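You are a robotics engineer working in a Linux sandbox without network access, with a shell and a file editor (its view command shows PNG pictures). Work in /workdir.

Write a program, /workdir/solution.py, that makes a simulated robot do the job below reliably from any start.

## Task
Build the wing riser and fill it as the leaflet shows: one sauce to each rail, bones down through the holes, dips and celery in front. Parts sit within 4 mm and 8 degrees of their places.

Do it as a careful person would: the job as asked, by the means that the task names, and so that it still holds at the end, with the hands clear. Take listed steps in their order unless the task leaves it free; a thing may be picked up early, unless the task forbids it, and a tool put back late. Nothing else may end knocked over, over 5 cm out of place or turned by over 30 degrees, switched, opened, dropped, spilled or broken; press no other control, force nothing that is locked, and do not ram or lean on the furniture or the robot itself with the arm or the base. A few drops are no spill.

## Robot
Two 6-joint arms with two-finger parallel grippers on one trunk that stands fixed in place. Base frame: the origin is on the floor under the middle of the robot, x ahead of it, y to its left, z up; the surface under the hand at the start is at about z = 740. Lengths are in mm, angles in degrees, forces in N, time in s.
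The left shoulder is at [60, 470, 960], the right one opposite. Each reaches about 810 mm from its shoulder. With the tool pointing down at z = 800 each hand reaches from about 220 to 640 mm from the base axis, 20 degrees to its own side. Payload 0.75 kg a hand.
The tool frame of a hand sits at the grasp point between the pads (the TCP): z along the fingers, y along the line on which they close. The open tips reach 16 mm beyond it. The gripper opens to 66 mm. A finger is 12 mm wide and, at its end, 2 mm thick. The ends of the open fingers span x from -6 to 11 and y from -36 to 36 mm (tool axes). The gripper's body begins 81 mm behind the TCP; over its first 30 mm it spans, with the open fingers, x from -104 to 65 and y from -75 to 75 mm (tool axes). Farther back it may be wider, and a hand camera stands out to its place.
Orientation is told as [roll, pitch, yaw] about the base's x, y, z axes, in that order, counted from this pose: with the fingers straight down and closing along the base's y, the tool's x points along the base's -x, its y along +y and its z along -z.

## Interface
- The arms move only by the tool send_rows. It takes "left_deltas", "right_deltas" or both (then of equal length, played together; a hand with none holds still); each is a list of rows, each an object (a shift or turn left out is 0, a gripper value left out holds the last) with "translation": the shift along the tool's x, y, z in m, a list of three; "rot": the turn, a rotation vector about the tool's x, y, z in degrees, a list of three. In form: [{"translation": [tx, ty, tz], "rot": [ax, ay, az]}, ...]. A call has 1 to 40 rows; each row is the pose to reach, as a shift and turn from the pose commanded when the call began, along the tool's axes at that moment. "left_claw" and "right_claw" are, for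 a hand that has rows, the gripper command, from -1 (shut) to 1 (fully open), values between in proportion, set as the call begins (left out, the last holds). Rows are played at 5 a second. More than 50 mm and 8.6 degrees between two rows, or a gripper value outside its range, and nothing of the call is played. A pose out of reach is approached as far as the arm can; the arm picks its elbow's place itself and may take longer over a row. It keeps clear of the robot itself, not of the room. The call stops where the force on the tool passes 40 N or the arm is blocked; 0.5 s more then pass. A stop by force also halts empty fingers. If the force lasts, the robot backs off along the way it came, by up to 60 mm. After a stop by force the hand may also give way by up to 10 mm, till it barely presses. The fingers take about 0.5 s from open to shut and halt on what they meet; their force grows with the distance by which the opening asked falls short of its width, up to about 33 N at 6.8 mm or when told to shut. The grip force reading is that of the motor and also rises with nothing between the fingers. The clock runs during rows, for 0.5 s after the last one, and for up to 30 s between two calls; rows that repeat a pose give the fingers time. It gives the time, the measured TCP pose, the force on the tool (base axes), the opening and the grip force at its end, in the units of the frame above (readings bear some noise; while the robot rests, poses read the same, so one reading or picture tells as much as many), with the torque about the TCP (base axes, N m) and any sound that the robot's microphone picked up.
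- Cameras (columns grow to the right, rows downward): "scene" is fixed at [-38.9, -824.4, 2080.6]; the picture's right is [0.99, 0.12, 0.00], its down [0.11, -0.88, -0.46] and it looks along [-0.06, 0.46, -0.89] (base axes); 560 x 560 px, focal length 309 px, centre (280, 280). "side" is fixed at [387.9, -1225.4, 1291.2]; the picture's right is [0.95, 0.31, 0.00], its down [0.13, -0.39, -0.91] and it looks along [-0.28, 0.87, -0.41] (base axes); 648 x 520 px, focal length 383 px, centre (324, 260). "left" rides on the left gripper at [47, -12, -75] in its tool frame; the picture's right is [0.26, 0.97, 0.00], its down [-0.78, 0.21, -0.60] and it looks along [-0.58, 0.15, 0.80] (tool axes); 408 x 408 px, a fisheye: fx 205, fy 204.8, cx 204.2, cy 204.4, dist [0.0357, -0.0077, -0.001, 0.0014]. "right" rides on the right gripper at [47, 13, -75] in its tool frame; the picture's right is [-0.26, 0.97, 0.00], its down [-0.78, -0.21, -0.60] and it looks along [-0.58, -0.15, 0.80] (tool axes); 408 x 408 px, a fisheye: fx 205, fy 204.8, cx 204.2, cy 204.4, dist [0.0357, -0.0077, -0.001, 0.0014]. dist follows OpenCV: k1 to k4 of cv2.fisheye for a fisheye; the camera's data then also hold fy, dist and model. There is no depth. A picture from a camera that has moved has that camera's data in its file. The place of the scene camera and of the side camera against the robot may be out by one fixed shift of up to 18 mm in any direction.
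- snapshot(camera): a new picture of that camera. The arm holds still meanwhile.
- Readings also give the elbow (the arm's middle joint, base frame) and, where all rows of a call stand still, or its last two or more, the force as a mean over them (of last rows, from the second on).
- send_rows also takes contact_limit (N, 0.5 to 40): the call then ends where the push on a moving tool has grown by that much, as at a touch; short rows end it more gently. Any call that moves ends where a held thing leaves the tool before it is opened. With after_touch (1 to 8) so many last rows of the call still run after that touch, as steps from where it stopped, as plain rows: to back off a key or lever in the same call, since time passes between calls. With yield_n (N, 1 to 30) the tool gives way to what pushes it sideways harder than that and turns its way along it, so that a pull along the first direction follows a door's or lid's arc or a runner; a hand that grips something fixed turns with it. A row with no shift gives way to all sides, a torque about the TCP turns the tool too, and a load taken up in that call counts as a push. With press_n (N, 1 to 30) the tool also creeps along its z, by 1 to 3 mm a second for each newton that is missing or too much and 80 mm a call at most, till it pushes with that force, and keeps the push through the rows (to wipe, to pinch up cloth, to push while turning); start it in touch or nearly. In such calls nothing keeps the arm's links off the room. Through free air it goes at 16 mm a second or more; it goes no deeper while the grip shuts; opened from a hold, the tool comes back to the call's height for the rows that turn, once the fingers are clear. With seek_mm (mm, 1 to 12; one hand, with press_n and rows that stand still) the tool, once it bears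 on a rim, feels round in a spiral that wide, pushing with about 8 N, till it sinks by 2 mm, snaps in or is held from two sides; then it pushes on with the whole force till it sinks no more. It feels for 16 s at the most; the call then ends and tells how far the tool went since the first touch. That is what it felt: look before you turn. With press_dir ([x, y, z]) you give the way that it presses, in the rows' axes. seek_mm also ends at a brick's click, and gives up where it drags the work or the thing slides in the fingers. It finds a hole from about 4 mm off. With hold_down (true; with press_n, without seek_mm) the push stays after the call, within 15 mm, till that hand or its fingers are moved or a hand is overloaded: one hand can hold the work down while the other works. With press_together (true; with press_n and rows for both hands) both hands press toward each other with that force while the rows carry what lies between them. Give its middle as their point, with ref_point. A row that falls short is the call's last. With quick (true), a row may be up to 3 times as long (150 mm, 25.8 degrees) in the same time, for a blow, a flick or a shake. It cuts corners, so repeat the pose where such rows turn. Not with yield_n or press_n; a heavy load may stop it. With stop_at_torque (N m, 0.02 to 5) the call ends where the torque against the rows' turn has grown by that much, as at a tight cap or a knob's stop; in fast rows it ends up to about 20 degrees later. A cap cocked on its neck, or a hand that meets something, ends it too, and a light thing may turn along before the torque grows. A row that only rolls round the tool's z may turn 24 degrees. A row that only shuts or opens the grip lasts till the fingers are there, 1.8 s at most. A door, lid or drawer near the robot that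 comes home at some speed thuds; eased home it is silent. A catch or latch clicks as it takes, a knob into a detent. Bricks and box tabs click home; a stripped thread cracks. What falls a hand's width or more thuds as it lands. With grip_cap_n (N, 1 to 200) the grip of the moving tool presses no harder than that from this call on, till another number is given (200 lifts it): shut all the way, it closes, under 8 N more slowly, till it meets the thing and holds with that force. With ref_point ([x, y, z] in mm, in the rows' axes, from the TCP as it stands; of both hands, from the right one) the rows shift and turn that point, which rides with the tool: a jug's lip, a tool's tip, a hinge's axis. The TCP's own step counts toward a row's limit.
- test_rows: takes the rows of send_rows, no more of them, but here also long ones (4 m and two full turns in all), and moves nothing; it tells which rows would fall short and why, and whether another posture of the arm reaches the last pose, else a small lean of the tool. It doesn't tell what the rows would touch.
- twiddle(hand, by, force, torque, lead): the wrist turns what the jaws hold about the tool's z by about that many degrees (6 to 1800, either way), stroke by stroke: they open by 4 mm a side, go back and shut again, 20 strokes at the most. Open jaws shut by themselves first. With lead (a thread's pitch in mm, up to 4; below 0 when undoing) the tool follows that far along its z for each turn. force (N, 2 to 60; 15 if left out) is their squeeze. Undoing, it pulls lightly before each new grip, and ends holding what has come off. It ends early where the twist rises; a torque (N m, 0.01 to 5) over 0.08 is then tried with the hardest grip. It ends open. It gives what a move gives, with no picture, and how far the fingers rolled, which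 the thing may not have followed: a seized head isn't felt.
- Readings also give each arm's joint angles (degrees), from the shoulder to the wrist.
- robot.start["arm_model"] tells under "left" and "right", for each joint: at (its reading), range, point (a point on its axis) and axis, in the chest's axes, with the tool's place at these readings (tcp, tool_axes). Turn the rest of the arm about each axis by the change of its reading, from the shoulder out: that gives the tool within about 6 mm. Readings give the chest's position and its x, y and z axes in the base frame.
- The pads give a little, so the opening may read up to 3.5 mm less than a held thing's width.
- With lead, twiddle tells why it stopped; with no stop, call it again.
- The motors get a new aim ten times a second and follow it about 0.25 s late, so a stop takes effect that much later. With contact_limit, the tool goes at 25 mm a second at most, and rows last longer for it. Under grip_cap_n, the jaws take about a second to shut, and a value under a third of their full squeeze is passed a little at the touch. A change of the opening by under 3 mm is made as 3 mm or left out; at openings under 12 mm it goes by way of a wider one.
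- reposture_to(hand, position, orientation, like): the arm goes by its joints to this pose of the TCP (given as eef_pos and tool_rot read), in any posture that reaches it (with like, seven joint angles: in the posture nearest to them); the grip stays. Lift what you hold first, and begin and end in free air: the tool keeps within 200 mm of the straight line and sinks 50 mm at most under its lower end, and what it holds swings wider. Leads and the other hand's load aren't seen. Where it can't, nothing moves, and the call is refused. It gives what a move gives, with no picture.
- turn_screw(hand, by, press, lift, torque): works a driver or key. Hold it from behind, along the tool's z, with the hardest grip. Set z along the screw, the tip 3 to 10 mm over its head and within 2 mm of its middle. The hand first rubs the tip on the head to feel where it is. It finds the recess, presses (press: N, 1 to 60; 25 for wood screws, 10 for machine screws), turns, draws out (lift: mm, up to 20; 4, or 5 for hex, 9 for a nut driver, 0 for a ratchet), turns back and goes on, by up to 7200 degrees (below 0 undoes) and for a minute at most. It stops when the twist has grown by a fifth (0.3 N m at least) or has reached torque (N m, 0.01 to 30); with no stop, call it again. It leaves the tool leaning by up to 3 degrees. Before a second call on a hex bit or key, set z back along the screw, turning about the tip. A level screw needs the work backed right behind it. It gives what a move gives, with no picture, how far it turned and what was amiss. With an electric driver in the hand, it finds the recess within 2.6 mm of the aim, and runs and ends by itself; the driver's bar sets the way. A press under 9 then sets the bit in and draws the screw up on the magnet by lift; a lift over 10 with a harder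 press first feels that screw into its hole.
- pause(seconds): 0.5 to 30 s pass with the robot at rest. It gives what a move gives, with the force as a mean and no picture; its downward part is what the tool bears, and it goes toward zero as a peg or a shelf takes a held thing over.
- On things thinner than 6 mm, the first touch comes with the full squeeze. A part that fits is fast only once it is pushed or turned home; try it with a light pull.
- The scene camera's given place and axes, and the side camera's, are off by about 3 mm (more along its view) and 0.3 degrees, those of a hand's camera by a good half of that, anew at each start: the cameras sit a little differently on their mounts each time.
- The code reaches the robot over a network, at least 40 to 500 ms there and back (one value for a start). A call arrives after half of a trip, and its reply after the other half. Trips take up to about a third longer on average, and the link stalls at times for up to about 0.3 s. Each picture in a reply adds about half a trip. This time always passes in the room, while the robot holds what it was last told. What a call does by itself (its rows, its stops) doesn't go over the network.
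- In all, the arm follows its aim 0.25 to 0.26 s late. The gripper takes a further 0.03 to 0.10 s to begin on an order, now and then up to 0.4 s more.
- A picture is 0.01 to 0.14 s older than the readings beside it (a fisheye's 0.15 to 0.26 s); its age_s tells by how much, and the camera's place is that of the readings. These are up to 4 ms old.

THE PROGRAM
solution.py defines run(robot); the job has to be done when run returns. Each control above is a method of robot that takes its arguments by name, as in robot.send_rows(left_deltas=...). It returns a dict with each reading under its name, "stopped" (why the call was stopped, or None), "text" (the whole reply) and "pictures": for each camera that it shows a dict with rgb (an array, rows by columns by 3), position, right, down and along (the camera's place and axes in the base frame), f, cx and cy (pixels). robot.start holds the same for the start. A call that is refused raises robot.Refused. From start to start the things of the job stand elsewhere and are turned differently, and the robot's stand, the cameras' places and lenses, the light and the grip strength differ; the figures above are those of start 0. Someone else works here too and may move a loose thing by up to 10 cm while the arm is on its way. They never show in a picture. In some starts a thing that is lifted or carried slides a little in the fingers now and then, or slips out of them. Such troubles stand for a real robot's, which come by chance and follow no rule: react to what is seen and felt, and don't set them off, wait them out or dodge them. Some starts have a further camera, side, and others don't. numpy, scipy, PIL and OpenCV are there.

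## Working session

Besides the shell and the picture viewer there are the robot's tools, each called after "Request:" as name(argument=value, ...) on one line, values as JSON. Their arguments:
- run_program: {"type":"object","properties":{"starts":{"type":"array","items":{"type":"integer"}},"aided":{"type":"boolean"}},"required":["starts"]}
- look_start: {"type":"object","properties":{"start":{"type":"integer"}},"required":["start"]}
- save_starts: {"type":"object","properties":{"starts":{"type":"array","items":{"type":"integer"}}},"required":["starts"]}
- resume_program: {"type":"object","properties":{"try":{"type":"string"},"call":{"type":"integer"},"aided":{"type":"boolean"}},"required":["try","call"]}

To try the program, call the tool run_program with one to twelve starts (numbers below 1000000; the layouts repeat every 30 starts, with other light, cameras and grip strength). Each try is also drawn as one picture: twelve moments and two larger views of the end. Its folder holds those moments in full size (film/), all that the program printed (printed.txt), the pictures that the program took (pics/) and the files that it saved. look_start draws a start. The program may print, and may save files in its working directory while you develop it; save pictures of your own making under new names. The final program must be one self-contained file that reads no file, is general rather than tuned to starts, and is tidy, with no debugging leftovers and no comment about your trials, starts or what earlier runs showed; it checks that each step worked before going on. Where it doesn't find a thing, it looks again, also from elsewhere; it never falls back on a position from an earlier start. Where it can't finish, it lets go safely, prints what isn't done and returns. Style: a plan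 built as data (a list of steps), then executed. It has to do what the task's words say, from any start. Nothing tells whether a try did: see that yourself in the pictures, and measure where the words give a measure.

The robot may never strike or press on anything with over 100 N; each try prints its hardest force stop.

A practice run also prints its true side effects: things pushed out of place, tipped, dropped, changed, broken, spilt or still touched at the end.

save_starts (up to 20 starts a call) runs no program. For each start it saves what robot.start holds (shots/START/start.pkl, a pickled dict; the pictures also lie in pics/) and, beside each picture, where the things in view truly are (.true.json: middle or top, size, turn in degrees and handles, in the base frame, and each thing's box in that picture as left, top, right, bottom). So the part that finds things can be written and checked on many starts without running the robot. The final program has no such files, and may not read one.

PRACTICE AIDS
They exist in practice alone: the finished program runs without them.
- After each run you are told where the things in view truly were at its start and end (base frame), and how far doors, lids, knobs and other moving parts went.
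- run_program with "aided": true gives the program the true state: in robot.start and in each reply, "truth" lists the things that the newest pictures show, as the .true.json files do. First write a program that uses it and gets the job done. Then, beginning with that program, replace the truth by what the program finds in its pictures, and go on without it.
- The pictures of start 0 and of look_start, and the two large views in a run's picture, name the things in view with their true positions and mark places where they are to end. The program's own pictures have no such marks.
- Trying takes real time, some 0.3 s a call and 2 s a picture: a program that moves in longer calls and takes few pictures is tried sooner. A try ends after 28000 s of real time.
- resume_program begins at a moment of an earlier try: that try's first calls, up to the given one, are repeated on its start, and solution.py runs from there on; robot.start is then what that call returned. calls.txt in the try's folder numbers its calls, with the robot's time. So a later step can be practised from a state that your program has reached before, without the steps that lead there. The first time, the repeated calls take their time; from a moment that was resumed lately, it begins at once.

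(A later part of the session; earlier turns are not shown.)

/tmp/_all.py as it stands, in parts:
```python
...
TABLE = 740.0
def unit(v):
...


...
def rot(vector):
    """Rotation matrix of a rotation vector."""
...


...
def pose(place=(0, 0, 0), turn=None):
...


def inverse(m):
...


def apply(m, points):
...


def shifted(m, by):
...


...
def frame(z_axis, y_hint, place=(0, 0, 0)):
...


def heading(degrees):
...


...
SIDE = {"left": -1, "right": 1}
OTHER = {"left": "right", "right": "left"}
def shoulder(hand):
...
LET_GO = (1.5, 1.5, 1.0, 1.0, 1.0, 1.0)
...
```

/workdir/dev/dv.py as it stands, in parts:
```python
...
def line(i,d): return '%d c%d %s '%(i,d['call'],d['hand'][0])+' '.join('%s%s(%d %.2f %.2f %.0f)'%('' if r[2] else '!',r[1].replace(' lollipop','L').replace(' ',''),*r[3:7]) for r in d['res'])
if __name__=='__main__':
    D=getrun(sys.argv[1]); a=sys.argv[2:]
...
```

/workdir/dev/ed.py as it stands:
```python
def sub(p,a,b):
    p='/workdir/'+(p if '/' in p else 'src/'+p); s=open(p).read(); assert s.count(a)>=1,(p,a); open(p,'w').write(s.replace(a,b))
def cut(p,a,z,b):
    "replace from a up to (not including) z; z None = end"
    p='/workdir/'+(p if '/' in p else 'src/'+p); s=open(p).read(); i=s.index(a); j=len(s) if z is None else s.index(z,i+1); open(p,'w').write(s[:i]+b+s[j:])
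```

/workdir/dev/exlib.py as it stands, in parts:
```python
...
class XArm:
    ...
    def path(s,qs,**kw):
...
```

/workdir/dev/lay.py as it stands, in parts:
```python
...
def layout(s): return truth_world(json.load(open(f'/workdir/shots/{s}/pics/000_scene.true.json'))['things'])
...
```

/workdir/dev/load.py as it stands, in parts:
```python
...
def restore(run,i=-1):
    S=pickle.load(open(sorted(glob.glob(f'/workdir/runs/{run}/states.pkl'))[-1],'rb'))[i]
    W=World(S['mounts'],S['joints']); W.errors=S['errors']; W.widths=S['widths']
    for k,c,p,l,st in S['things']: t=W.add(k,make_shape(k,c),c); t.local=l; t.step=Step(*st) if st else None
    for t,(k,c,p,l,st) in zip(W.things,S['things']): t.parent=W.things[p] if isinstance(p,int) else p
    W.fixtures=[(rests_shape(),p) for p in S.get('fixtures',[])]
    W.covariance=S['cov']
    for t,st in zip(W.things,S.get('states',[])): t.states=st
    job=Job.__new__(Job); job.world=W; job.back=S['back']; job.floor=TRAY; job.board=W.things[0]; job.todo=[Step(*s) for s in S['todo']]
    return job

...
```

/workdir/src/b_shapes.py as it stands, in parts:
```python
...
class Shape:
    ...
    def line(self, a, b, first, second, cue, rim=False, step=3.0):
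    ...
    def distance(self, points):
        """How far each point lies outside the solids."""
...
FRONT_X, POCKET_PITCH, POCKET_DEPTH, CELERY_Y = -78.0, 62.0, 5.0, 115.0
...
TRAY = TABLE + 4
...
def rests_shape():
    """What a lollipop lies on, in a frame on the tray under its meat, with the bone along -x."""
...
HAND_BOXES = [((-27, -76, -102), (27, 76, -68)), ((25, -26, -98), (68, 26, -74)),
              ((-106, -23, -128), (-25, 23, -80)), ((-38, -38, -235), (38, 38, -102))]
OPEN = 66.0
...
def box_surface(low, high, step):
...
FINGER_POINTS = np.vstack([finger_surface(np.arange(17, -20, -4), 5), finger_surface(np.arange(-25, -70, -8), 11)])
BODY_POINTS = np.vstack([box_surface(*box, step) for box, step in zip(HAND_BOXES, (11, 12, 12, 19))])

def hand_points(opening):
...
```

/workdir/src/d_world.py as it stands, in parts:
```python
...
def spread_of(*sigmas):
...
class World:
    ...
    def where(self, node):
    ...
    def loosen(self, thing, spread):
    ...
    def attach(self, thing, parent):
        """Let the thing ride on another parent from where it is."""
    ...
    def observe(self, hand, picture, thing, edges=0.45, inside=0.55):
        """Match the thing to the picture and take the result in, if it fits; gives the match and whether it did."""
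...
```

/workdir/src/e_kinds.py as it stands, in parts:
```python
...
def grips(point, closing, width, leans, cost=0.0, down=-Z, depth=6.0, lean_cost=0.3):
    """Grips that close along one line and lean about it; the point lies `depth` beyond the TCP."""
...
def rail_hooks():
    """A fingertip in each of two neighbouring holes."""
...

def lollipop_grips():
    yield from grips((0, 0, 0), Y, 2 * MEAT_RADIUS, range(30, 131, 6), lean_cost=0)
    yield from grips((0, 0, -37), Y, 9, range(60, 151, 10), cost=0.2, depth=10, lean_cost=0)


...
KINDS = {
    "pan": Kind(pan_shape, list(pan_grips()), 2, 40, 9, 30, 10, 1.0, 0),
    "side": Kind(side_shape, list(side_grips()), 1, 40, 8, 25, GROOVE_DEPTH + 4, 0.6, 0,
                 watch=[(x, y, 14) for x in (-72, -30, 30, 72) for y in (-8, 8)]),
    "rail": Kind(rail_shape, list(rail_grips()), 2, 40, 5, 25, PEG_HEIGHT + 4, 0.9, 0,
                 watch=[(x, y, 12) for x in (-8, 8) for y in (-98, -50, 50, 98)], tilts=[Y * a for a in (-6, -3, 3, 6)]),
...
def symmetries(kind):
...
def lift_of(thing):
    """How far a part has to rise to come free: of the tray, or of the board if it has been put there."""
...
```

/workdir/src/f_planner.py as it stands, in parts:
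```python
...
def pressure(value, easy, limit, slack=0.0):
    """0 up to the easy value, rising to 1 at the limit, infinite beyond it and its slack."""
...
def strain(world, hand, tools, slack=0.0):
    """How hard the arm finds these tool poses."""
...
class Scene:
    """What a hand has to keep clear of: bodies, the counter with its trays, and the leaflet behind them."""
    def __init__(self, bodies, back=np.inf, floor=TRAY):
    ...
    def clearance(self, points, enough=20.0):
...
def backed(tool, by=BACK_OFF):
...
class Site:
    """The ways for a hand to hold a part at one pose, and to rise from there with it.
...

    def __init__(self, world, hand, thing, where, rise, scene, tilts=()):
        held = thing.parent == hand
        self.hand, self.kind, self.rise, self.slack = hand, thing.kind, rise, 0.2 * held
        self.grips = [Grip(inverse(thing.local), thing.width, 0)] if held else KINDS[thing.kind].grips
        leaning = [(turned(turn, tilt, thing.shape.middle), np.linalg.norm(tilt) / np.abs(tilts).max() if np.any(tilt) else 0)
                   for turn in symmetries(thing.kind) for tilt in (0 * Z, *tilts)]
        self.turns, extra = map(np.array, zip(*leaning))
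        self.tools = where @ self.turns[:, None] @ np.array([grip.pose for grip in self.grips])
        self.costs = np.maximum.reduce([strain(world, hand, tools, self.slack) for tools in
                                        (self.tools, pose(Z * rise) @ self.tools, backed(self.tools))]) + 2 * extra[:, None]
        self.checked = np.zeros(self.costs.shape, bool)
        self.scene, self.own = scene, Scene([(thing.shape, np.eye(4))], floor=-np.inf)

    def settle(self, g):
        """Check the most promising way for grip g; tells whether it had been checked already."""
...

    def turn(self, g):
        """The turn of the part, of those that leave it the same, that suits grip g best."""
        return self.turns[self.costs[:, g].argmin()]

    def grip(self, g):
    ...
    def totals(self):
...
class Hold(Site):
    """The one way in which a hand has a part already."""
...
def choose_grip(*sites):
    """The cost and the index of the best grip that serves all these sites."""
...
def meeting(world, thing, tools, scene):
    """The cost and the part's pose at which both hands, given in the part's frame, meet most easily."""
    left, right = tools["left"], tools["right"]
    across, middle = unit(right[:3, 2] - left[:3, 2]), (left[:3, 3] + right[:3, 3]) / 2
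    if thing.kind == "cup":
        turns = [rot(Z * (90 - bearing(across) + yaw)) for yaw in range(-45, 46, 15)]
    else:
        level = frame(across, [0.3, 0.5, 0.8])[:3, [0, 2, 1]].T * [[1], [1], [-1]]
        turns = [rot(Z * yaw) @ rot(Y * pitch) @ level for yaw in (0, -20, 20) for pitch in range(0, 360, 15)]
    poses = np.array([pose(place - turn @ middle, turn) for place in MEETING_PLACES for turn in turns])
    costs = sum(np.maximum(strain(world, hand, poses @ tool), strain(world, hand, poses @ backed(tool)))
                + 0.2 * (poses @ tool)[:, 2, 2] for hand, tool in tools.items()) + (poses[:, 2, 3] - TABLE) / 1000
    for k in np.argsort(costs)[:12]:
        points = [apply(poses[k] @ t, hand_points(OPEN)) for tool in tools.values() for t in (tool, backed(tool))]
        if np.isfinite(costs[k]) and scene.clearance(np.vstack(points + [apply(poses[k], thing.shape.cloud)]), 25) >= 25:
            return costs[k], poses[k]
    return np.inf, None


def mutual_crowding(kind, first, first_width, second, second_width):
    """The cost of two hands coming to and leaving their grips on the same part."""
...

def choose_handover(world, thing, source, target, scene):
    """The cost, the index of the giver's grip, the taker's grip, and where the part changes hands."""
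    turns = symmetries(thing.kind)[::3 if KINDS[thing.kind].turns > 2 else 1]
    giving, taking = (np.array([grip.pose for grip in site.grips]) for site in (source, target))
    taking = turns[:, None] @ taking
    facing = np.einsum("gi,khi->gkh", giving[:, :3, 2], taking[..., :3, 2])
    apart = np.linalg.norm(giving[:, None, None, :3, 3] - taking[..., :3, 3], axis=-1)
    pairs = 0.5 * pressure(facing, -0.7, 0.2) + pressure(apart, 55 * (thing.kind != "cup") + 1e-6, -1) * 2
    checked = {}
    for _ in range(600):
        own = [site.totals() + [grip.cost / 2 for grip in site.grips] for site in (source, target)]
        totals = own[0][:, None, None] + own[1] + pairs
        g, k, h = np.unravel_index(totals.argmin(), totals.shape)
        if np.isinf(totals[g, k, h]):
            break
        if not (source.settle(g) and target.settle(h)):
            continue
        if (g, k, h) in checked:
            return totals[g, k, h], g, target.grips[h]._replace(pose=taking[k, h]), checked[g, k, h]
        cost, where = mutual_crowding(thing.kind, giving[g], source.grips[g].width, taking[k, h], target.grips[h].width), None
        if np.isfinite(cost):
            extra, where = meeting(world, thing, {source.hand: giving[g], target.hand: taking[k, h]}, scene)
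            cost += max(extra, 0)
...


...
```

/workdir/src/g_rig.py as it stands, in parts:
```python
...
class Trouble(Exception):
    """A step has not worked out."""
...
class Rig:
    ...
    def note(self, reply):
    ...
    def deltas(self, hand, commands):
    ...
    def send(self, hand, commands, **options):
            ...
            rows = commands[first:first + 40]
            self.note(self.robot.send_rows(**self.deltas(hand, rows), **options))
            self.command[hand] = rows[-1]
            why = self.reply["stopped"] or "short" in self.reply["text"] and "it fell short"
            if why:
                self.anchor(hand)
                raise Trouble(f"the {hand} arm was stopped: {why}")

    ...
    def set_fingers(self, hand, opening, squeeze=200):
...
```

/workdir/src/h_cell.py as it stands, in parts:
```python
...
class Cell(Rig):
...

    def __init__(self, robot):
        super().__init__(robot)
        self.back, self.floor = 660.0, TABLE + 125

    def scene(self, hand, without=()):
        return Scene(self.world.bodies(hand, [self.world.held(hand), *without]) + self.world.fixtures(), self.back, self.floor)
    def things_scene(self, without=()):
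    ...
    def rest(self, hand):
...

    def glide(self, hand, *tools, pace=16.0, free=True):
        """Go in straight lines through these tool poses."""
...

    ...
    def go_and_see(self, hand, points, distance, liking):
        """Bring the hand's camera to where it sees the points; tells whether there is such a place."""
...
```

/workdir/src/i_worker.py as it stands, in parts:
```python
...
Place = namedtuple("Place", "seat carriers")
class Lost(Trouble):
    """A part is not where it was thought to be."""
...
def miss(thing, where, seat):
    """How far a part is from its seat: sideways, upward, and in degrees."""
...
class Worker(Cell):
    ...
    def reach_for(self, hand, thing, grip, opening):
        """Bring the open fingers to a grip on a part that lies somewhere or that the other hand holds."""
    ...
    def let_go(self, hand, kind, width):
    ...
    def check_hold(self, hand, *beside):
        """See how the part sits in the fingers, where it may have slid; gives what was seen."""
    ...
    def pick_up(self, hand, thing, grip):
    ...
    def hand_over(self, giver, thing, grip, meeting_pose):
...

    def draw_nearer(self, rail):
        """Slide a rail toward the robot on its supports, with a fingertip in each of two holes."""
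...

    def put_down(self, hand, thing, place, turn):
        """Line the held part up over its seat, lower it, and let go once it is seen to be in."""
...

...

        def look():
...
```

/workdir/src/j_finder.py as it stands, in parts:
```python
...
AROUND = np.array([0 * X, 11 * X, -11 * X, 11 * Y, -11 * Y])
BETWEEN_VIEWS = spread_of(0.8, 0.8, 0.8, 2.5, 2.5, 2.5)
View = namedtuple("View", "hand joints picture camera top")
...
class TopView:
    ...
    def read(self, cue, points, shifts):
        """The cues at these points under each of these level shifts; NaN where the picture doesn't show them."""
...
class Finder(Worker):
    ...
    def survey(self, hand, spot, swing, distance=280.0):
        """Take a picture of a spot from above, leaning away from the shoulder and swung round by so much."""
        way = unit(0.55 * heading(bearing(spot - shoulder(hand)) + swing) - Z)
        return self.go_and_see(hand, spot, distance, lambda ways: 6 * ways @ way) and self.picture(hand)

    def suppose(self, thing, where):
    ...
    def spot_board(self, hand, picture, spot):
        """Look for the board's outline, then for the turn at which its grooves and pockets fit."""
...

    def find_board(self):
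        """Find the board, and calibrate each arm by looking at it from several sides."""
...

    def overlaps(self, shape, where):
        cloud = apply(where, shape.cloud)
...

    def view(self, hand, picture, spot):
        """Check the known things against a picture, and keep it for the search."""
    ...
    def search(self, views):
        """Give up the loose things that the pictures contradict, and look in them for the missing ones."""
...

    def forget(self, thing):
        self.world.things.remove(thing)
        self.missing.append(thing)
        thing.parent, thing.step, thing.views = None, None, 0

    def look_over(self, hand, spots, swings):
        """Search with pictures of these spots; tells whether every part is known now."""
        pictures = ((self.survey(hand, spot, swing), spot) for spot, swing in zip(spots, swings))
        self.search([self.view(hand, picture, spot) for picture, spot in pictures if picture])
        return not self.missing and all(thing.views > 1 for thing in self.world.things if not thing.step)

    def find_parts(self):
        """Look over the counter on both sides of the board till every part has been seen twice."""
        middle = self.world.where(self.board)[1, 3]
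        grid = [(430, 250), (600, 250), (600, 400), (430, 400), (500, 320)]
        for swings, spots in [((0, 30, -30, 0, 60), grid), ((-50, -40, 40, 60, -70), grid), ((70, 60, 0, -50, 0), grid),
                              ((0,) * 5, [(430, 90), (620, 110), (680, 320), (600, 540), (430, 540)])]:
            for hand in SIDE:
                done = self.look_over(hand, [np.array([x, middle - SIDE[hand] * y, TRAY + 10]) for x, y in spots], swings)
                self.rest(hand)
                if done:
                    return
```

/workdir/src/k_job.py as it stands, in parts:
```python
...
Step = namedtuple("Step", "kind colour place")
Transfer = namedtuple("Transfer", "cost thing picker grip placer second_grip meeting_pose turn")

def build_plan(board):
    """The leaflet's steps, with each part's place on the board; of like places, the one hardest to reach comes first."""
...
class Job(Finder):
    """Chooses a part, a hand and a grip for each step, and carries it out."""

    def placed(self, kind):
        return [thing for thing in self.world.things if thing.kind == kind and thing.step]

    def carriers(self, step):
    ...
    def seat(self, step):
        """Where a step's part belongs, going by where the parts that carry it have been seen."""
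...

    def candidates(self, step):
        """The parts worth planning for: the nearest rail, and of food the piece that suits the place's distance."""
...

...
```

```bash
cd /workdir/dev; cat > /tmp/e.py <<'E'
import sys; sys.path.insert(0,'/workdir/dev')
from ed import *
cut('j_finder.py',"    def find_board(self):","    def overlaps(",'''    def find_board(self, hands, first_spot=(520, 20)):
        """Find the board, and calibrate the arms by looking at it from several sides."""
        world = self.world
        for hand in hands:
            spots, good = itertools.cycle([first_spot, (500, 130), (500, -100), (430, 20), (620, 20)]), 0
            for swing in (0, -70, 70, -30, 30, 0, -90, 90, -50, 50):
                known = self.board in world.things
                spot = world.where(self.board)[:3, 3] - Y * SIDE[hand] * 30 + 5 * Z if known else np.r_[next(spots), TABLE]
                picture = self.survey(hand, spot, swing, 240 if good else 300)
                if picture and not known:
                    self.spot_board(hand, picture, spot)
                good += bool(picture) and self.board in world.things and world.observe(hand, picture, self.board, edges=0.62)[1]
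                if good == 4:
                    break
            self.rest(hand)
            if good < 2:
                raise Trouble(f"the {hand} camera doesn't find the board")
        self.board.views = 3

''')
cut('j_finder.py',"    def forget(self, thing):",None,'''    def forget(self, thing):
        self.world.things.remove(thing)
        self.missing.append(thing)
        thing.parent, thing.step, thing.views = None, None, 0

    def look_over(self, hand, spots, swings):
        pictures = ((self.survey(hand, spot, swing), spot) for spot, swing in zip(spots, swings))
        self.search([self.view(hand, picture, spot) for picture, spot in pictures if picture])
        self.rest(hand)

    def find_parts(self, hands):
        """Look over the counter on both sides of the board till every part has been seen twice."""
        world, middle = self.world, self.world.where(self.board)[1, 3]
        grid = [(430, 250), (600, 250), (600, 400), (430, 400), (500, 320)]
        for swings, spots in [((0, 30, -30, 0, 60), grid), ((-50, -40, 40, 60, -70), grid), ((70, 60, 0, -50, 0), grid),
                              ((0,) * 5, [(430, 90), (620, 110), (680, 320), (600, 540), (430, 540)])]:
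            for hand in hands:
                self.look_over(hand, [np.array([x, middle - SIDE[hand] * y, TRAY + 10]) for x, y in spots], swings)
                if not self.missing and all(thing.views > 1 for thing in world.things if not thing.step):
                    return

    def find_again(self, thing):
        """Search about the place from which a part or the board has gone, then the whole counter."""
        world, spot = self.world, np.r_[self.world.where(thing)[:2, 3], TRAY + 10]
        if thing.parent in SIDE:
            self.forget(thing)
        hands = sorted((hand for hand in SIDE if not world.held(hand)), key=lambda hand: np.linalg.norm(shoulder(hand) - spot))
        for hand in hands:
            self.rest(hand)
        if thing is self.board or thing.step:
            world.things.remove(self.board)
            self.find_board(hands[:1], spot[:2])
            return
        for other in world.things:
            if np.linalg.norm(world.where(other)[:3, 3] - spot) < 200:
                other.views = 1
        for swings in [(0, -50, 50, 25), (-25, 80, -80, 0)]:
            self.look_over(hands[0], [spot + 40 * heading(90 * k + swings[0]) for k in range(4)], swings)
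            if not self.missing:
                return
        self.find_parts(hands)


''')
sub('j_finder.py','''        return self.go_and_see(hand, spot, distance, lambda ways: 6 * ways @ way) and self.picture(hand)
''','''        self.floor = TABLE + TALLEST
        try:
            return self.go_and_see(hand, spot, distance, lambda ways: 6 * ways @ way) and self.picture(hand)
        finally:
            self.floor = TRAY
''')
sub('j_finder.py',"BETWEEN_VIEWS =","TALLEST = 125.0\nBETWEEN_VIEWS =")
sub('h_cell.py',"self.back, self.floor = 660.0, TABLE + 125","self.back, self.floor = 660.0, TRAY")
sub('h_cell.py','''    def glide(self''','''    def come_clear(self, hand):
        """Leave whatever the hand is near: upward with its load, or else backward with wider fingers."""
        world, tool, load = self.world, self.world.tool(hand), self.world.held(hand)
        points = apply(world.where(load), load.shape.cloud) if load else apply(tool, hand_points(world.widths[hand]))
        if self.scene(hand).clearance(points, 15) < 15:
            if not load:
                self.set_fingers(hand, min(world.widths[hand] + 10, OPEN))
            self.glide(hand, shifted(tool, Z * (KINDS[load.kind].entry + 10)) if load else backed(tool), free=False)

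    def glide(self''')
sub('k_job.py','''Transfer = namedtuple("Transfer", "cost thing picker grip placer second_grip meeting_pose turn")''','''Way = namedtuple("Way", "cost thing hand grip turn taking meeting_pose")
FOOD = ("lollipop", "cup", "celery")''')
sub('k_job.py','''    def placed(self, kind):''','''    def __init__(self, robot):
        super().__init__(robot)
        self.todo = build_plan(pose())

    def placed(self, kind):''')
cut('k_job.py',"    def candidates(self, step):",None,'''    def in_place(self, thing, step):
        sideways, height, tilt = miss(thing, self.world.where(thing), self.seat(step))
        return thing.parent not in SIDE and sideways < (5 if thing.kind == "celery" else 4) and abs(height) < 3.5 and tilt < 9

    # ------------------------------------------------------------ choosing

    def candidates(self, step):
        """The parts worth planning for: one begun with, the nearest rail, the piece of meat that suits the place's distance."""
        world = self.world
        free = [t for t in world.things if (t.kind, t.colour) == step[:2] and not t.step]
        if not free:
            raise Trouble(f"no {step.kind} is found")
        begun = [thing for thing in free if thing.parent is not None]
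        if begun:
            return begun
        if step.kind == "rail":
            return [min(free, key=lambda thing: world.where(thing)[0, 3])]
        if step.kind == "lollipop":
            def far(where):
                return np.linalg.norm(where[:3, 3] - shoulder("right"))
            rank = sum(far(self.seat(other)) < far(self.seat(step)) - 1 for other in self.todo if other[:2] == step[:2])
            return [sorted(free, key=lambda thing: far(world.where(thing)))[min(rank, len(free) - 1)]]
        return free

    def best_way(self, thing, seat, where=None, both_hands=True):
        """How a part gets to a seat from where it is, or from another pose: with one hand, or with both in turn."""
        world, kind, scene = self.world, KINDS[thing.kind], self.things_scene([thing])
        held = thing.parent if thing.parent in SIDE and where is None else None
        sources = [Hold(thing)] if held else [
            Site(world, hand, thing, world.where(thing) if where is None else where, lift_of(thing), scene) for hand in SIDE]
        targets = {hand: Site(world, hand, thing, shifted(seat, Z * kind.drop), kind.entry - kind.drop, scene, kind.tilts, hand == held)
                   for hand in SIDE}
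        ways = []
        for source in sources:
            cost, g = choose_grip(source, targets[source.hand])
            ways.append(Way(cost, thing, source.hand, source.grip(g), targets[source.hand].turn(g), None, None))
        for source in sources if both_hands and min(way.cost for way in ways) > 2 else ():
            cost, g, taking, meeting_pose = choose_handover(world, thing, source, targets[OTHER[source.hand]], scene)
            ways.append(Way(cost + 2, thing, source.hand, source.grip(g), None, taking, meeting_pose))
        return min(ways, key=lambda way: way.cost)

    def stations(self, thing):
        """Free places to set a part down on its way: where it came from, an empty pocket, or amid where the food lay."""
        world, scene = self.world, self.things_scene([thing])
        if thing.parent in SIDE:
            yield Place(lambda: thing.origin, [])
        for step in self.todo if thing.kind == "cup" else ():
            if step.kind == "cup" and step.colour != thing.colour:
                yield Place(functools.partial(self.seat, step), [self.board])
        food = [apply(world.where(t) if t.origin is None else t.origin, t.shape.middle) for t in world.things if t.kind in FOOD]
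        spots = sorted((np.r_[(a + b)[:2] / 2, TRAY] for a, b in itertools.combinations(food, 2)), key=lambda spot: spot[0] - spot[1])
        taken = []
        for spot in spots if thing.kind in ("cup", "celery") else ():
            poses = [pose(spot, Z * yaw) for yaw in range(0, 360 // KINDS[thing.kind].turns, 45)]
            poses = [where for where in poses if scene.clearance(apply(where, thing.shape.cloud + 3 * Z), 3) >= 3]
            if poses and len(taken) < 6 and all(np.linalg.norm(spot - other) > 30 for other in taken):
                taken.append(spot)
                yield from (Place(functools.partial(np.copy, where), []) for where in poses)

    def station(self, thing, seat):
        """The best place from which a part that can't go straight to its seat can be taken anew."""
        best, least = None, np.inf
        for place in self.stations(thing):
            cost = self.best_way(thing, place.seat(), both_hands=False).cost
            if cost < least:
                cost += self.best_way(thing, seat, place.seat()).cost
            if cost < least:
                best, least = place, cost
            if least < 4:
                break
        if best is None:
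            raise Trouble(f"no hand can bring the {thing} to its place")
        return best

    # ------------------------------------------------------------ doing

    def bring(self, thing, place):
        """Carry a part to a place, planning anew from how it sits in the fingers."""
        for _ in range(4):
            way = self.best_way(thing, place.seat())
            if np.isinf(way.cost):
                break
            if thing.parent not in SIDE:
                self.pick_up(way.hand, thing, way.grip)
            elif way.taking:
                self.hand_over(way.hand, thing, way.taking, way.meeting_pose)
            else:
                return self.put_down(way.hand, thing, place, way.turn)
        raise Trouble(f"the {thing} can't be brought to its place as it is")

    def carry_out(self, step):
        place, things = Place(functools.partial(self.seat, step), self.carriers(step)), self.candidates(step)
        thing = things[0]
        if not self.in_place(thing, step):
            cost, thing = min((self.best_way(thing, place.seat()) for thing in things), key=lambda way: way.cost)[:2]
            if np.isinf(cost) and thing.kind == "rail" and thing.parent is None:
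                self.draw_nearer(thing)
            elif np.isinf(cost):
                self.bring(thing, self.station(thing, place.seat()))
            self.bring(thing, place)
            if not self.in_place(thing, step):
                raise Trouble(f"the {thing} doesn't sit in its place")
        self.world.attach(thing, self.board)
        thing.step = step

    def recover(self, trouble):
        """Bring the hands clear, see what they still hold, and find what has gone."""
        world = self.world
        for hand in sorted(SIDE, key=lambda hand: bool(world.held(hand))):
            self.come_clear(hand)
        if isinstance(trouble, Lost):
            self.find_again(trouble.thing)
        elif self.missing:
            self.find_parts([hand for hand in SIDE if not world.held(hand)])
        for hand in SIDE:
            if world.held(hand):
                self.check_hold(hand)

    def insist(self, action, *arguments):
        """Try an action, and after each trouble recover and try again."""
        trouble = None
        for _ in range(7):
            try:
                if trouble:
                    self.recover(trouble)
                return action(*arguments)
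            except Trouble as error:
                trouble = error
        raise trouble

    def inspect(self):
        """Look at the finished riser from both sides; what doesn't sit in its place goes back into the plan."""
        world, spot = self.world, apply(self.world.where(self.board), [0, 0, 40])
        parts = [thing for thing in world.things if thing.step]
        for thing in parts:
            thing.views = 1
            world.loosen(thing, spread_of(*LET_GO))
        for hand in SIDE:
            for swing in (-50, 30):
                picture = self.survey(hand, spot, swing, 240)
                if picture:
                    self.view(hand, picture, spot)
            self.rest(hand)
        for thing in parts:
            if thing.kind in FOOD and not self.in_place(thing, thing.step):
                self.todo.append(thing.step)
                thing.step = None

    def work(self):
        for hand in SIDE:
            self.rest(hand)
        self.find_board(SIDE)
        self.find_parts(SIDE)
        self.back = 45 + max(apply(self.world.where(thing), thing.shape.cloud)[:, 0].max() for thing in self.world.things)
        self.todo = build_plan(self.world.where(self.board))
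        for _ in range(2):
            while self.todo:
                self.insist(self.carry_out, self.todo[0])
                self.todo.pop(0)
            self.insist(self.inspect)
            if not self.todo:
                return

    def set_free(self, hand):
        """Put back what the hand holds, or else lower it till it is nearly down, and take the hand away."""
        world, thing = self.world, self.world.held(hand)
        if thing:
            try:
                self.bring(thing, Place(lambda: thing.origin, []))
            except Trouble:
                if thing.parent == hand:
                    room = self.scene(hand).clearance(apply(world.where(thing), thing.shape.cloud), 300)
                    self.glide(hand, shifted(world.tool(hand), -Z * room), pace=8, free=False)
                    self.let_go(hand, thing.kind, thing.width)
                    world.attach(thing, None)
        self.come_clear(hand)
        self.rest(hand)


def run(robot):
    job = Job(robot)
    try:
        job.work()
    except Trouble as trouble:
        print(f"Stopped: {trouble}.")
    for hand in SIDE:
        try:
            job.set_free(hand)
        except Trouble as trouble:
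            print(f"The {hand} hand stays where it is: {trouble}.")
    left = [" ".join(filter(None, (step.colour, step.kind))) for step in job.todo]
    print("Not done: " + ", ".join(left) + "." if left else "The wing riser is built and filled.")
''')
sub('f_planner.py','''rise, scene, tilts=()):
        held = thing.parent == hand
''','''rise, scene, tilts=(), held=False):
''')
sub('g_rig.py','''            self.note(self.robot.send_rows(**self.deltas(hand, rows), **options))
''','''            try:
                self.note(self.robot.send_rows(**self.deltas(hand, rows), **options))
            except self.robot.Refused as refusal:
                raise Trouble(f"the {hand} arm refuses: {refusal}")
''')
E
python3 /tmp/e.py
python3 - <<'E'
s=open('/workdir/dev/load.py').read()
s=s.replace("    W.fixtures=[(rests_shape(),p) for p in S.get('fixtures',[])]\n","    for t,e in zip(W.things,S.get('extra',[])): t.views,t.width,t.origin=e\n")
s=s.replace("job.board=W.things[0];","job.board=[t for t in W.things if t.kind=='board'][0]; job.missing=[];")
open('/workdir/dev/load.py','w').write(s)
E
cat > t12.py <<'E'
# planner feasibility over layouts
from lay import *
import time
def tag(w): return (w.hand[0].upper() if not w.taking else w.hand[0]+OTHER[w.hand][0])+'%.0f'%(w.cost-2*bool(w.taking)) if w.cost<99 else 'XX'
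def fake(s):
    W=layout(s); job=Job.__new__(Job); job.world=W; job.board=[t for t in W.things if t.kind=='board'][0]; job.missing=[]; job.floor=TRAY
    job.back=45+max(apply(W.where(t),t.shape.cloud)[:,0].max() for t in W.things); job.todo=build_plan(W.where(job.board)); return job
def put(job,t,P):
    if t.origin is None: t.origin=job.world.where(t)
    t.parent=job.board; t.local=inverse(job.board.local)@P
if __name__=='__main__':
 lo=int(os.environ.get('FROM',0)); hi=int(os.environ.get('TO',20))
 for s in map(int,sys.argv[1:]):
    job=fake(s); W=job.world; t0=time.time(); line=[]
    for i in range(hi):
        step=job.todo[0]; seat=job.seat(step); C=job.candidates(step); t=C[0]; pre=''
        if i>=lo:
            w=min((job.best_way(t,seat) for t in C),key=lambda w:w.cost); t=w.thing
            if np.isinf(w.cost):
                if t.kind=='rail':
                    for k in range(2):
                        t.local[0,3]-=55; pre+='<'; w=job.best_way(t,seat)
                        if w.cost<99: break
                else:
                    try: p=job.station(t,seat); pre='[%s %s%s]'%(tag(job.best_way(t,p.seat())),'P' if p.carriers else 'T',p.seat()[:2,3].round()); put(job,t,p.seat()); w=job.best_way(t,seat)
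                    except Trouble: pass
            line.append('%-3s'%(pre+tag(w))+('~' if w.turn is not None and w.turn[2,2]<.9999 else '')+(' |' if i in(0,2,5,8,11,14,17) else ''))
        put(job,t,seat); t.step=step; job.todo.pop(0)
    print('%2d'%s,' '.join(line),'%.0fs'%(time.time()-t0),flush=True)
E
(python3 t12.py 0 1 4 12 13 14 > /tmp/a.txt 2>&1 &) ; python3 t12.py 15 16 17 22 29; sleep 20; cat /tmp/a.txt
```

```text
15 L1  | L1  L0  | L0  L0  <L1 | R0  rl0 rl0 | R0  rl0 rl1 | R0  rl0 rl0 | [R0 P[444. 116.]]L0 R0  R0  | rl2 R1  22s
16 L1  | L1  L0  | L0  L0  <L2 | R1  rl0 rl0 | R0  rl0 rl1 | R0  rl0 rl0 | [R0 P[454. 116.]]L0 R0  R0  | rl2 R1  24s
17 L1  | lr1 L0  | L0  L1  <L4~ | R0  rl0 rl0 | R0  rl0 rl0 | R0  R2  rl0 | R1  R0  R0  | rl2 R1  17s
22 L1  | lr1 L0  | L0  lr2 lr4 | rl0 R1  R0  | rl0 R0  R0  | rl0 R0  R0  | R0  R0  R0  | [R1 T[ 409. -275.]]R2 R1  25s
29 L1  | lr1 L0  | L0  L0  <L4~ | R0  rl0 rl0 | R0  rl0 rl0 | R0  R1  rl0 | R1  R0  R0  | rl2 R1  16s
 0 L1  | lr1 L0  | L0  L0  lr4 | R1  rl0 R0  | R0  R0  rl0 | R0  R0  rl0 | R0  R0  R0  | [R1 T[ 391. -281.]]rl2 R1  49s
 1 L1  | lr1 L0  | L0  L2 ~ lr4 | rl0 R0  R0  | rl0 R0  R0  | rl0 R0  R0  | R0  R0  R0  | [R1 T[ 412. -273.]]R2 R1  23s
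```

```bash
sleep 45; cat /tmp/a.txt; cd /workdir; python3 - <<'E'
import json
for s in range(30):
    T=json.load(open(f'shots/{s}/pics/000_scene.true.json'))['things']
    b=[t for t in T if 'board' in t['name']][0]
    print(s,[round(v) for v in b['centre'][:2]],round(b['yaw']+90),end='; ')
E
```

```text
 0 L1  | lr1 L0  | L0  L0  lr4 | R1  rl0 R0  | R0  R0  rl0 | R0  R0  rl0 | R0  R0  R0  | [R1 T[ 391. -281.]]rl2 R1  49s
 1 L1  | lr1 L0  | L0  L2 ~ lr4 | rl0 R0  R0  | rl0 R0  R0  | rl0 R0  R0  | R0  R0  R0  | [R1 T[ 412. -273.]]R2 R1  23s
0 [499, 7] -3; 1 [508, -35] 1; 2 [502, 53] -1; 3 [516, -4] 0; 4 [502, 3] -89; 5 [512, 10] 0; 6 [486, 22] 0; 7 [512, 10] 0; 8 [503, 13] 2; 9 [484, 15] 2; 10 [512, 10] 0; 11 [448, 109] -2; 12 [558, 57] -2; 13 [518, -22] 2; 14 [470, -48] 2; 15 [522, 117] 1; 16 [532, 116] 0; 17 [554, 56] 2; 18 [493, -43] -1; 19 [473, 47] 1; 20 [492, -11] -3; 21 [452, 59] 1; 22 [506, -52] -3; 23 [512, -40] 0; 24 [493, 5] -4; 25 [509, 31] -1; 26 [504, 103] 1; 27 [502, 6] 1; 28 [515, 0] 1; 29 [547, 54] 2; 
```

```bash
cd /workdir/dev; pkill -f t12.py; cat > /tmp/e.py <<'E'
import sys; sys.path.insert(0,'/workdir/dev')
from ed import *
sub('b_shapes.py',"BODY_POINTS = np.vstack","BODY_CORNERS = np.vstack([box_surface(*box, 999) for box in HAND_BOXES])\nBODY_POINTS = np.vstack")
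sub('f_planner.py',"        self.checked = np.zeros(self.costs.shape, bool)\n","        self.costs[(self.tools[..., 2, :3] @ BODY_CORNERS.T).min(-1) + self.tools[..., 2, 3] < scene.floor + 2] = np.inf\n        self.checked = np.zeros(self.costs.shape, bool)\n")
cut('f_planner.py',"def choose_handover(","# ------",'''def bodies_meet(between):
    """A quick look at which of these poses of one hand, in the other's frame, bring their bodies too near."""
    points = BODY_OUTLINE @ between[:, :3, :3].transpose(0, 2, 1) + between[:, None, :3, 3]
    return np.any([((points > np.array(low) - 4) & (points < np.array(high) + 4)).all(2).any(1) for low, high in HAND_BOXES], 0)


def choose_handover(world, thing, source, target, scene):
    """The cost, the index of the giver's grip, the taker's grip, and where the part changes hands."""
    turns = symmetries(thing.kind)[::3 if KINDS[thing.kind].turns > 2 else 1]
    giving, taking = (np.array([grip.pose for grip in site.grips]) for site in (source, target))
    taking = turns[:, None] @ taking
    facing = np.einsum("gi,khi->gkh", giving[:, :3, 2], taking[..., :3, 2])
    apart = np.linalg.norm(giving[:, None, None, :3, 3] - taking[..., :3, 3], axis=-1)
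    own = [site.totals() + [grip.cost / 2 for grip in site.grips] for site in (source, target)]
    pairs = 0.5 * pressure(facing, -0.7, 0.2) + 2 * pressure(apart, 55, 0)
    hopes = own[0][:, None, None] + own[1] + pairs
    best = np.inf, 0, None, None
    for batch in np.array_split(np.argsort(hopes.ravel())[:min(np.isfinite(hopes).sum(), 40000)], 200):
        batch = np.array(np.unravel_index(batch, hopes.shape))
        for g, k, h in batch.T[~bodies_meet(np.linalg.inv(giving[batch[0]]) @ taking[batch[1], batch[2]])]:
            if hopes[g, k, h] > best[0] - 0.4:
                return best
            cost = pairs[g, k, h] + source.cost(g)
            cost += target.cost(h) if cost < best[0] else np.inf
            if cost < best[0]:
                cost += mutual_crowding(thing.kind, giving[g], source.grips[g].width, taking[k, h], target.grips[h].width)
            if cost < best[0]:
                extra, where = meeting(world, thing, {source.hand: giving[g], target.hand: taking[k, h]}, scene)
                if cost + max(extra, 0) < best[0]:
                    best = cost + max(extra, 0), g, target.grips[h]._replace(pose=taking[k, h]), where
    return best


''')
sub('f_planner.py','''    def turn(self, g):''','''    def cost(self, g):
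        while np.isfinite(self.costs[:, g].min()) and not self.settle(g):
            pass
        return self.costs[:, g].min() + self.grips[g].cost

    def turn(self, g):''')
sub('b_shapes.py',"BODY_CORNERS = np.vstack([box_surface(*box, 999) for box in HAND_BOXES])","BODY_OUTLINE = np.vstack([box_surface(*box, 60) for box in HAND_BOXES])")
sub('f_planner.py',"BODY_CORNERS","BODY_OUTLINE")
sub('k_job.py',"for source in sources if both_hands and min(way.cost for way in ways) > 2 else ():",'for source in sources if both_hands and thing.kind != "cup" and min(way.cost for way in ways) > 2 else ():')
cut('f_planner.py','    if thing.kind == "cup":\n        turns','    poses = np.array([pose(place','''    level = frame(across, [0.3, 0.5, 0.8])[:3, [0, 2, 1]].T * [[1], [1], [-1]]
    turns = [rot(Z * yaw) @ rot(Y * pitch) @ level for yaw in (0, -20, 20) for pitch in range(0, 360, 15)]
''')
E
python3 /tmp/e.py; (timeout 250 python3 t12.py 0 12 13 14 28 > /tmp/a.txt 2>&1 &) ; timeout 250 python3 -m cProfile -s cumtime t12.py 4 | head -32 | cut -c1-420; cat /tmp/a.txt
```

```text
 4 L1  | L0  lr2 | L0  L0  lr4 | R2  R0  R0  | rl0 rl0 R1  | rl0 rl0 rl1 | XX  XX  XX  | rl6 rl4 29s
         12508343 function calls (12456024 primitive calls) in 30.613 seconds

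   Ordered by: cumulative time

   ncalls  tottime  percall  cumtime  percall filename:lineno(function)
    380/1    0.004    0.000   30.615   30.615 {built-in method builtins.exec}
        1    0.001    0.001   30.615   30.615 t12.py:1(<module>)
       61    0.010    0.000   28.962    0.475 _all.py:1884(best_way)
59255/24967    0.018    0.000   22.502    0.001 {built-in method builtins.min}
       42    0.001    0.000   22.495    0.536 t12.py:18(<genexpr>)
    16627    4.812    0.000   19.776    0.001 _all.py:942(clearance)
    10755    0.123    0.000   16.718    0.002 _all.py:988(settle)
      122    0.036    0.000   14.121    0.116 _all.py:1027(choose_grip)
     3568    0.005    0.000   13.902    0.004 {built-in method builtins.all}
     8964    0.013    0.000   13.901    0.002 _all.py:1032(<genexpr>)
       20    0.256    0.013   13.878    0.694 _all.py:1069(choose_handover)
   482742    9.521    0.000    9.521    0.000 {method 'reduce' of 'numpy.ufunc' objects}
     4443    0.311    0.000    8.049    0.002 _all.py:954(crowding)
      212    0.570    0.003    7.419    0.035 _all.py:1038(meeting)
        3    0.002    0.001    6.603    2.201 _all.py:1919(station)
   112704    0.067    0.000    4.375    0.000 {method 'all' of 'numpy.ndarray' objects}
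    28874    1.393    0.000    4.374    0.000 _all.py:242(distance)
   112704    0.042    0.000    4.308    0.000 _methods.py:66(_all)
   154488    3.130    0.000    3.163    0.000 _all.py:60(apply)
    33792    0.086    0.000    3.054    0.000 _all.py:1003(cost)
   472790    1.381    0.000    2.960    0.000 _linalg.py:2623(norm)
    77624    0.047    0.000    2.733    0.000 {method 'max' of 'numpy.ndarray' objects}
    77624    0.025    0.000    2.685    0.000 _methods.py:41(_amax)
      258    0.009    0.000    2.008    0.008 _all.py:1054(mutual_crowding)
   154864    0.077    0.000    1.841    0.000 {method 'min' of 'numpy.ndarray' objects}
       56    0.003    0.000    1.776    0.032 __init__.py:1(<module>)
 0 L1  | lr1 L0  | L0  L0  lr4 | R1  rl1 R0  | R0  R0  rl0 | R0  R0  rl0 | R0  R0  R0  | rl3 R1  11s
12 L1  | lr1 L0  | L0  L2 ~ <<XX | R0  rl1 rl1 | R0  rl1 rl1 | R0  rl1 rl0 | R1  R0  R0  | rl2 R1  8s
13 L1  | lr1 L0  | L0  L2 ~ <lr2 | R1  rl1 R0  | R0  rl1 R0  | R0  rl0 R0  | R0  R0  R0  | rl3 R1  8s
```

```bash
cd /workdir/dev; cat /tmp/a.txt | tail -2; cat > /tmp/e.py <<'E'
import sys; sys.path.insert(0,'/workdir/dev')
from ed import *
cut('k_job.py',"    def stations(self, thing):","    def station(self",'''    def stations(self, thing):
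        """Free places to set a part down on its way: where it came from, an empty pocket, or the counter before the board."""
        world = self.world
        if thing.parent in SIDE:
            yield Place(lambda: thing.origin, [])
        for step in self.todo if thing.kind == "cup" else ():
            if step.kind == "cup" and step.colour != thing.colour:
                yield Place(functools.partial(self.seat, step), [self.board])
        board = apply(world.where(self.board), self.board.shape.cloud)
        x = board[:, 0].min() - thing.shape.radius
        for y, yaw in itertools.product((0, -45, 45), range(0, 360 // KINDS[thing.kind].turns, 45)):
            if thing.kind in ("cup", "celery") and x > self.front:
                yield Place(functools.partial(pose, (x, board[:, 1].mean() + y, TABLE), Z * yaw), [])

''')
sub('k_job.py',"        self.back = 45 + max(apply(self.world.where(thing), thing.shape.cloud)[:, 0].max() for thing in self.world.things)\n",
'''        depths = np.concatenate([apply(self.world.where(thing), thing.shape.cloud)[:, 0] for thing in self.world.things])
        self.front, self.back = depths.min(), depths.max() + 45
''')
sub('k_job.py',"self.todo = build_plan(pose())","self.todo, self.front = build_plan(pose()), np.inf")
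sub('k_job.py','''            if np.isinf(cost) and thing.kind == "rail" and thing.parent is None:
                self.draw_nearer(thing)
            elif np.isinf(cost):
                self.bring(thing, self.station(thing, place.seat()))
''','''            if thing.kind == "rail" and thing.parent is None:
                self.bring_in_reach(thing, place.seat())
            elif np.isinf(cost):
                self.bring(thing, self.station(thing, place.seat()))
''')
sub('k_job.py','''    def carry_out(self, step):''','''    def bring_in_reach(self, rail, seat):
        """Draw a rail nearer if it lies too far off, and the board, once, if the rail's seat does."""
        world, scene, kind = self.world, self.things_scene([rail]), KINDS["rail"]

        def cost(where, rise, *tilts):
            return min(choose_grip(Site(world, hand, rail, where, rise, scene, *tilts))[0] for hand in SIDE)

        if np.isinf(cost(seat, kind.entry, kind.tilts)) and self.board.origin is None:
            self.board.origin = world.where(self.board)
            self.draw_nearer(self.board, board_hooks(), 36)
        if cost(world.where(rail), kind.lift) > 1.6:
            self.draw_nearer(rail, rail_hooks(), 55)

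    def carry_out(self, step):''')
sub('e_kinds.py','''def lollipop_grips''','''def board_hooks():
    """A fingertip in the middle pocket, the other before the board."""
    yield from grips((FRONT_X - 33, 0, -4), X, 30, range(-32, 33, 4), depth=17, lean_cost=6)


def lollipop_grips''')
cut('i_worker.py',"    def draw_nearer(self","    def put_down",'''    def draw_nearer(self, thing, hooks, distance):
        """Slide a thing toward the robot along its x axis, with the open fingertips hooked into it."""
        world, where = self.world, self.world.where(thing)
        pull = -where[:3, 0] * np.sign(where[0, 0]) * distance
        cost, hand, hook = min(((hook.cost + strain(world, hand, np.array([tool, backed(tool), shifted(tool, pull)])).max(), hand, hook)
                                for hook in hooks for tool in [where @ hook.pose] for hand in SIDE), key=lambda way: way[0])
        around = Scene([(t.shape, world.where(t)) for t in world.things if thing not in (t, t.parent)], floor=-np.inf)
        if np.isinf(cost) or pull[0] > -0.8 * distance or around.clearance(apply(shifted(where, pull), thing.shape.cloud), 4) < 4:
            raise Trouble(f"the {thing} can't be drawn nearer")
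        self.rest(OTHER[hand])
        self.reach_for(hand, thing, hook, hook.width)
        before = world.tool(hand)
        self.glide(hand, shifted(before, pull), pace=8, free=False)
        thing.local = shifted(thing.local, (world.tool(hand) - before)[:3, 3] * [1, 1, 0] - 4 * unit(pull))
        world.loosen(thing, spread_of(0.02, 0.02, 3, 4, 3, 0.1))
        self.glide(hand, shifted(world.tool(hand), -3 * unit(pull)), backed(world.tool(hand)), free=False)
        if not self.look(hand, thing):
            raise Lost(thing)

''')
sub('dev/t12.py',"; job.todo=build_plan","; job.front=min(apply(W.where(t),t.shape.cloud)[:,0].min() for t in W.things); job.todo=build_plan")
sub('dev/t12.py','''            if np.isinf(w.cost):
                if t.kind=='rail':
                    for k in range(2):
                        t.local[0,3]-=55; pre+='<'; w=job.best_way(t,seat)
                        if w.cost<99: break
                else:
''','''            if t.kind=='rail':
                did=[]
                def draw(u,h,d): u.local[0,3]-=d-5; did.append('<'+u.kind[0])
                job.draw_nearer=draw; job.bring_in_reach(t,seat); pre=''.join(did); seat=job.seat(step); w=job.best_way(t,seat)
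            elif np.isinf(w.cost):
''')
E
python3 /tmp/e.py; (timeout 550 python3 t12.py $(seq 0 14) > /tmp/a.txt 2>&1 &) ; timeout 550 python3 t12.py $(seq 15 29) > /tmp/b.txt; sleep 30; cat /tmp/a.txt /tmp/b.txt
```

```text
14 L1  | lr1 L0  | L0  L0  L1  | rl0 R0  R0  | rl1 R0  R0  | rl0 R0  R0  | R0  R0  R0  | R2  R1  8s
28 L1  | lr1 L0  | L0  L0  lr4 | R0  R0  rl0 | R0  R0  rl1 | R0  R0  rl0 | R0  R0  R0  | rl4 R1  7s
 0 L1  | lr1 L0  | L0  L0  <rL2 | R1  rl1 R0  | R0  R0  rl0 | R0  R0  rl0 | R0  R0  R0  | rl3 R1  12s
 1 L1  | lr1 L0  | L0  L2 ~ <rlr1 | rl0 R0  R0  | rl1 R0  R0  | rl0 R0  R0  | R0  R0  R0  | rl4 R1  12s
 2 L1  | lr1 L0  | L0  L0  lr6 | R0  rl0 rl1 | R0  R0  rl0 | R0  R0  rl1 | R0  R0  R0  | rl2 R1  14s
 3 L1  | lr1 L0  | L0  L1  <rL3 | R1  rl1 R0  | R0  rl0 R0  | R0  rl0 R0  | R0  R0  R0  | rl3 R1  13s
 4 L1  | L0  lr2 | L0  L0  <rlr1 | R2  R0  R0  | rl0 rl0 R1  | rl0 rl0 rl1 | XX  XX  XX  | rl6 rl4 22s
 5 L1  | lr1 L0  | L0  L0  lr3 | R0  R0  rl0 | R0  R0  rl1 | R0  R0  rl0 | R0  R0  R0  | rl4 R2  11s
 6 L1  | lr1 L0  | L0  L0  <rL1 | R0  R0  rl1 | R0  R0  rl1 | R0  R0  rl0 | R0  R0  R0  | rl3 R1  10s
 7 L1  | lr1 L0  | L0  L0  lr3 | R1  R0  rl1 | R0  R0  rl0 | R0  R0  rl0 | R0  R0  R0  | rl4 R1  13s
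 8 L1  | lr1 L0  | L0  L0  L5 ~ | R1  R0  rl1 | R0  R0  rl0 | R0  R0  rl0 | R0  R0  R0  | rl3 R1  13s
 9 L1  | lr1 L0  | L0  L0  <rL0 | R0  R0  rl0 | R0  R0  rl1 | R0  R0  rl0 | R0  R0  R0  | rl4 R1  11s
10 L1  | lr1 L0  | L0  L0  <rL2 | R1  R0  rl1 | R0  R0  rl0 | R0  R0  rl0 | R0  R0  R0  | rl3 R1  13s
11 L1  | L0  L0  | L0  L0  L2  | R0  rl1 rl1 | R0  rl1 rl1 | R0  R1  rl1 | R1  R0  R0  | rl2 R1  15s
12 L1  | lr1 L0  | L0  L2 ~ <b<rL4~ | R0  rl1 rl1 | R0  rl1 rl1 | R0  R1  rl0 | R1  R0  R0  | rl2 R1  12s
13 L1  | lr1 L0  | L0  L2 ~ <rlr2 | R1  rl1 R0  | R0  rl1 R0  | R0  rl0 R0  | R0  R0  R0  | rl3 R1  10s
14 L1  | lr1 L0  | L0  L0  L1  | rl0 R0  R0  | rl1 R0  R0  | rl0 R0  R0  | R0  R0  R0  | R2  R1  9s
15 L1  | L1  L0  | L0  L0  <rL1 | R0  rl0 rl1 | R0  rl1 rl1 | R0  rl1 rl1 | [R0 P[444. 116.]]L0 R0  R0  | rl2 R1  10s
16 L1  | L1  L0  | L0  L0  <rL2 | R1  rl1 rl1 | R0  rl1 rl1 | R0  rl1 rl1 | [R0 P[454. 116.]]L0 R0  R0  | rl2 R1  12s
17 L1  | lr1 L0  | L0  L1  <rL5~ | R0  rl0 rl1 | R0  rl1 rl1 | R0  R2  rl0 | R1  R0  R0  | rl2 R1  10s
18 L1  | lr1 L0  | L0  L2  <rlr1 | rl0 R1  R0  | rl0 R0  R0  | rl1 R0  R0  | R0  R0  R0  | XX  R1  15s
19 L1  | lr1 L0  | L0  L0  L3  | R0  R1  rl1 | R0  R0  rl0 | R0  R0  rl0 | R0  R0  R0  | rl2 R1  13s
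20 L1  | lr1 L0  | L0  L0  <rL3 | R0  rl0 R0  | R0  rl1 R0  | R0  rl0 R0  | R0  R0  R0  | rl4 R1  11s
21 L1  | lr1 L0  | L0  L0  L1  | R0  R1  rl1 | R0  R0  rl0 | R0  R0  rl1 | R0  R0  R0  | rl2 R1  12s
22 L1  | lr1 L0  | L0  lr2 <rlr1 | rl0 R1  R0  | rl1 R0  R0  | rl0 R0  R0  | R0  R0  R0  | rl4 R1  20s
23 L1  | lr1 L0  | L0  L3 ~ lr3 | rl0 R1  R0  | rl0 R0  R0  | rl1 R0  R0  | R0  R0  R0  | rl5 R1  22s
24 L1  | lr1 L0  | L0  L0  lr2 | R1  rl1 R0  | R0  rl0 R0  | R0  R0  rl0 | R0  R0  R0  | rl3 R1  12s
25 L1  | lr1 L0  | L0  L0  <rL2 | rl1 R0  rl1 | R0  R0  rl1 | R0  R0  rl0 | R0  R0  R0  | rl2 R2  10s
26 L1  | L2  L0  | L0  L0  L2  | R0  rl0 rl1 | R0  rl1 rl1 | R0  rl1 rl1 | R1  R0  R0  | rl2 R1  11s
27 L1  | lr1 L0  | L0  L0  L4 ~ | R0  R0  rl1 | R0  R0  rl1 | R0  R0  rl0 | R0  R0  R0  | rl4 R1  11s
28 L1  | lr1 L0  | L0  L0  lr4 | R0  R0  rl0 | R0  R0  rl1 | R0  R0  rl0 | R0  R0  R0  | rl4 R1  11s
29 L1  | lr1 L0  | L0  L0  <rL4~ | R0  rl1 rl1 | R0  rl1 rl1 | R0  R1  rl0 | R1  R0  R0  | rl2 R1  8s
```

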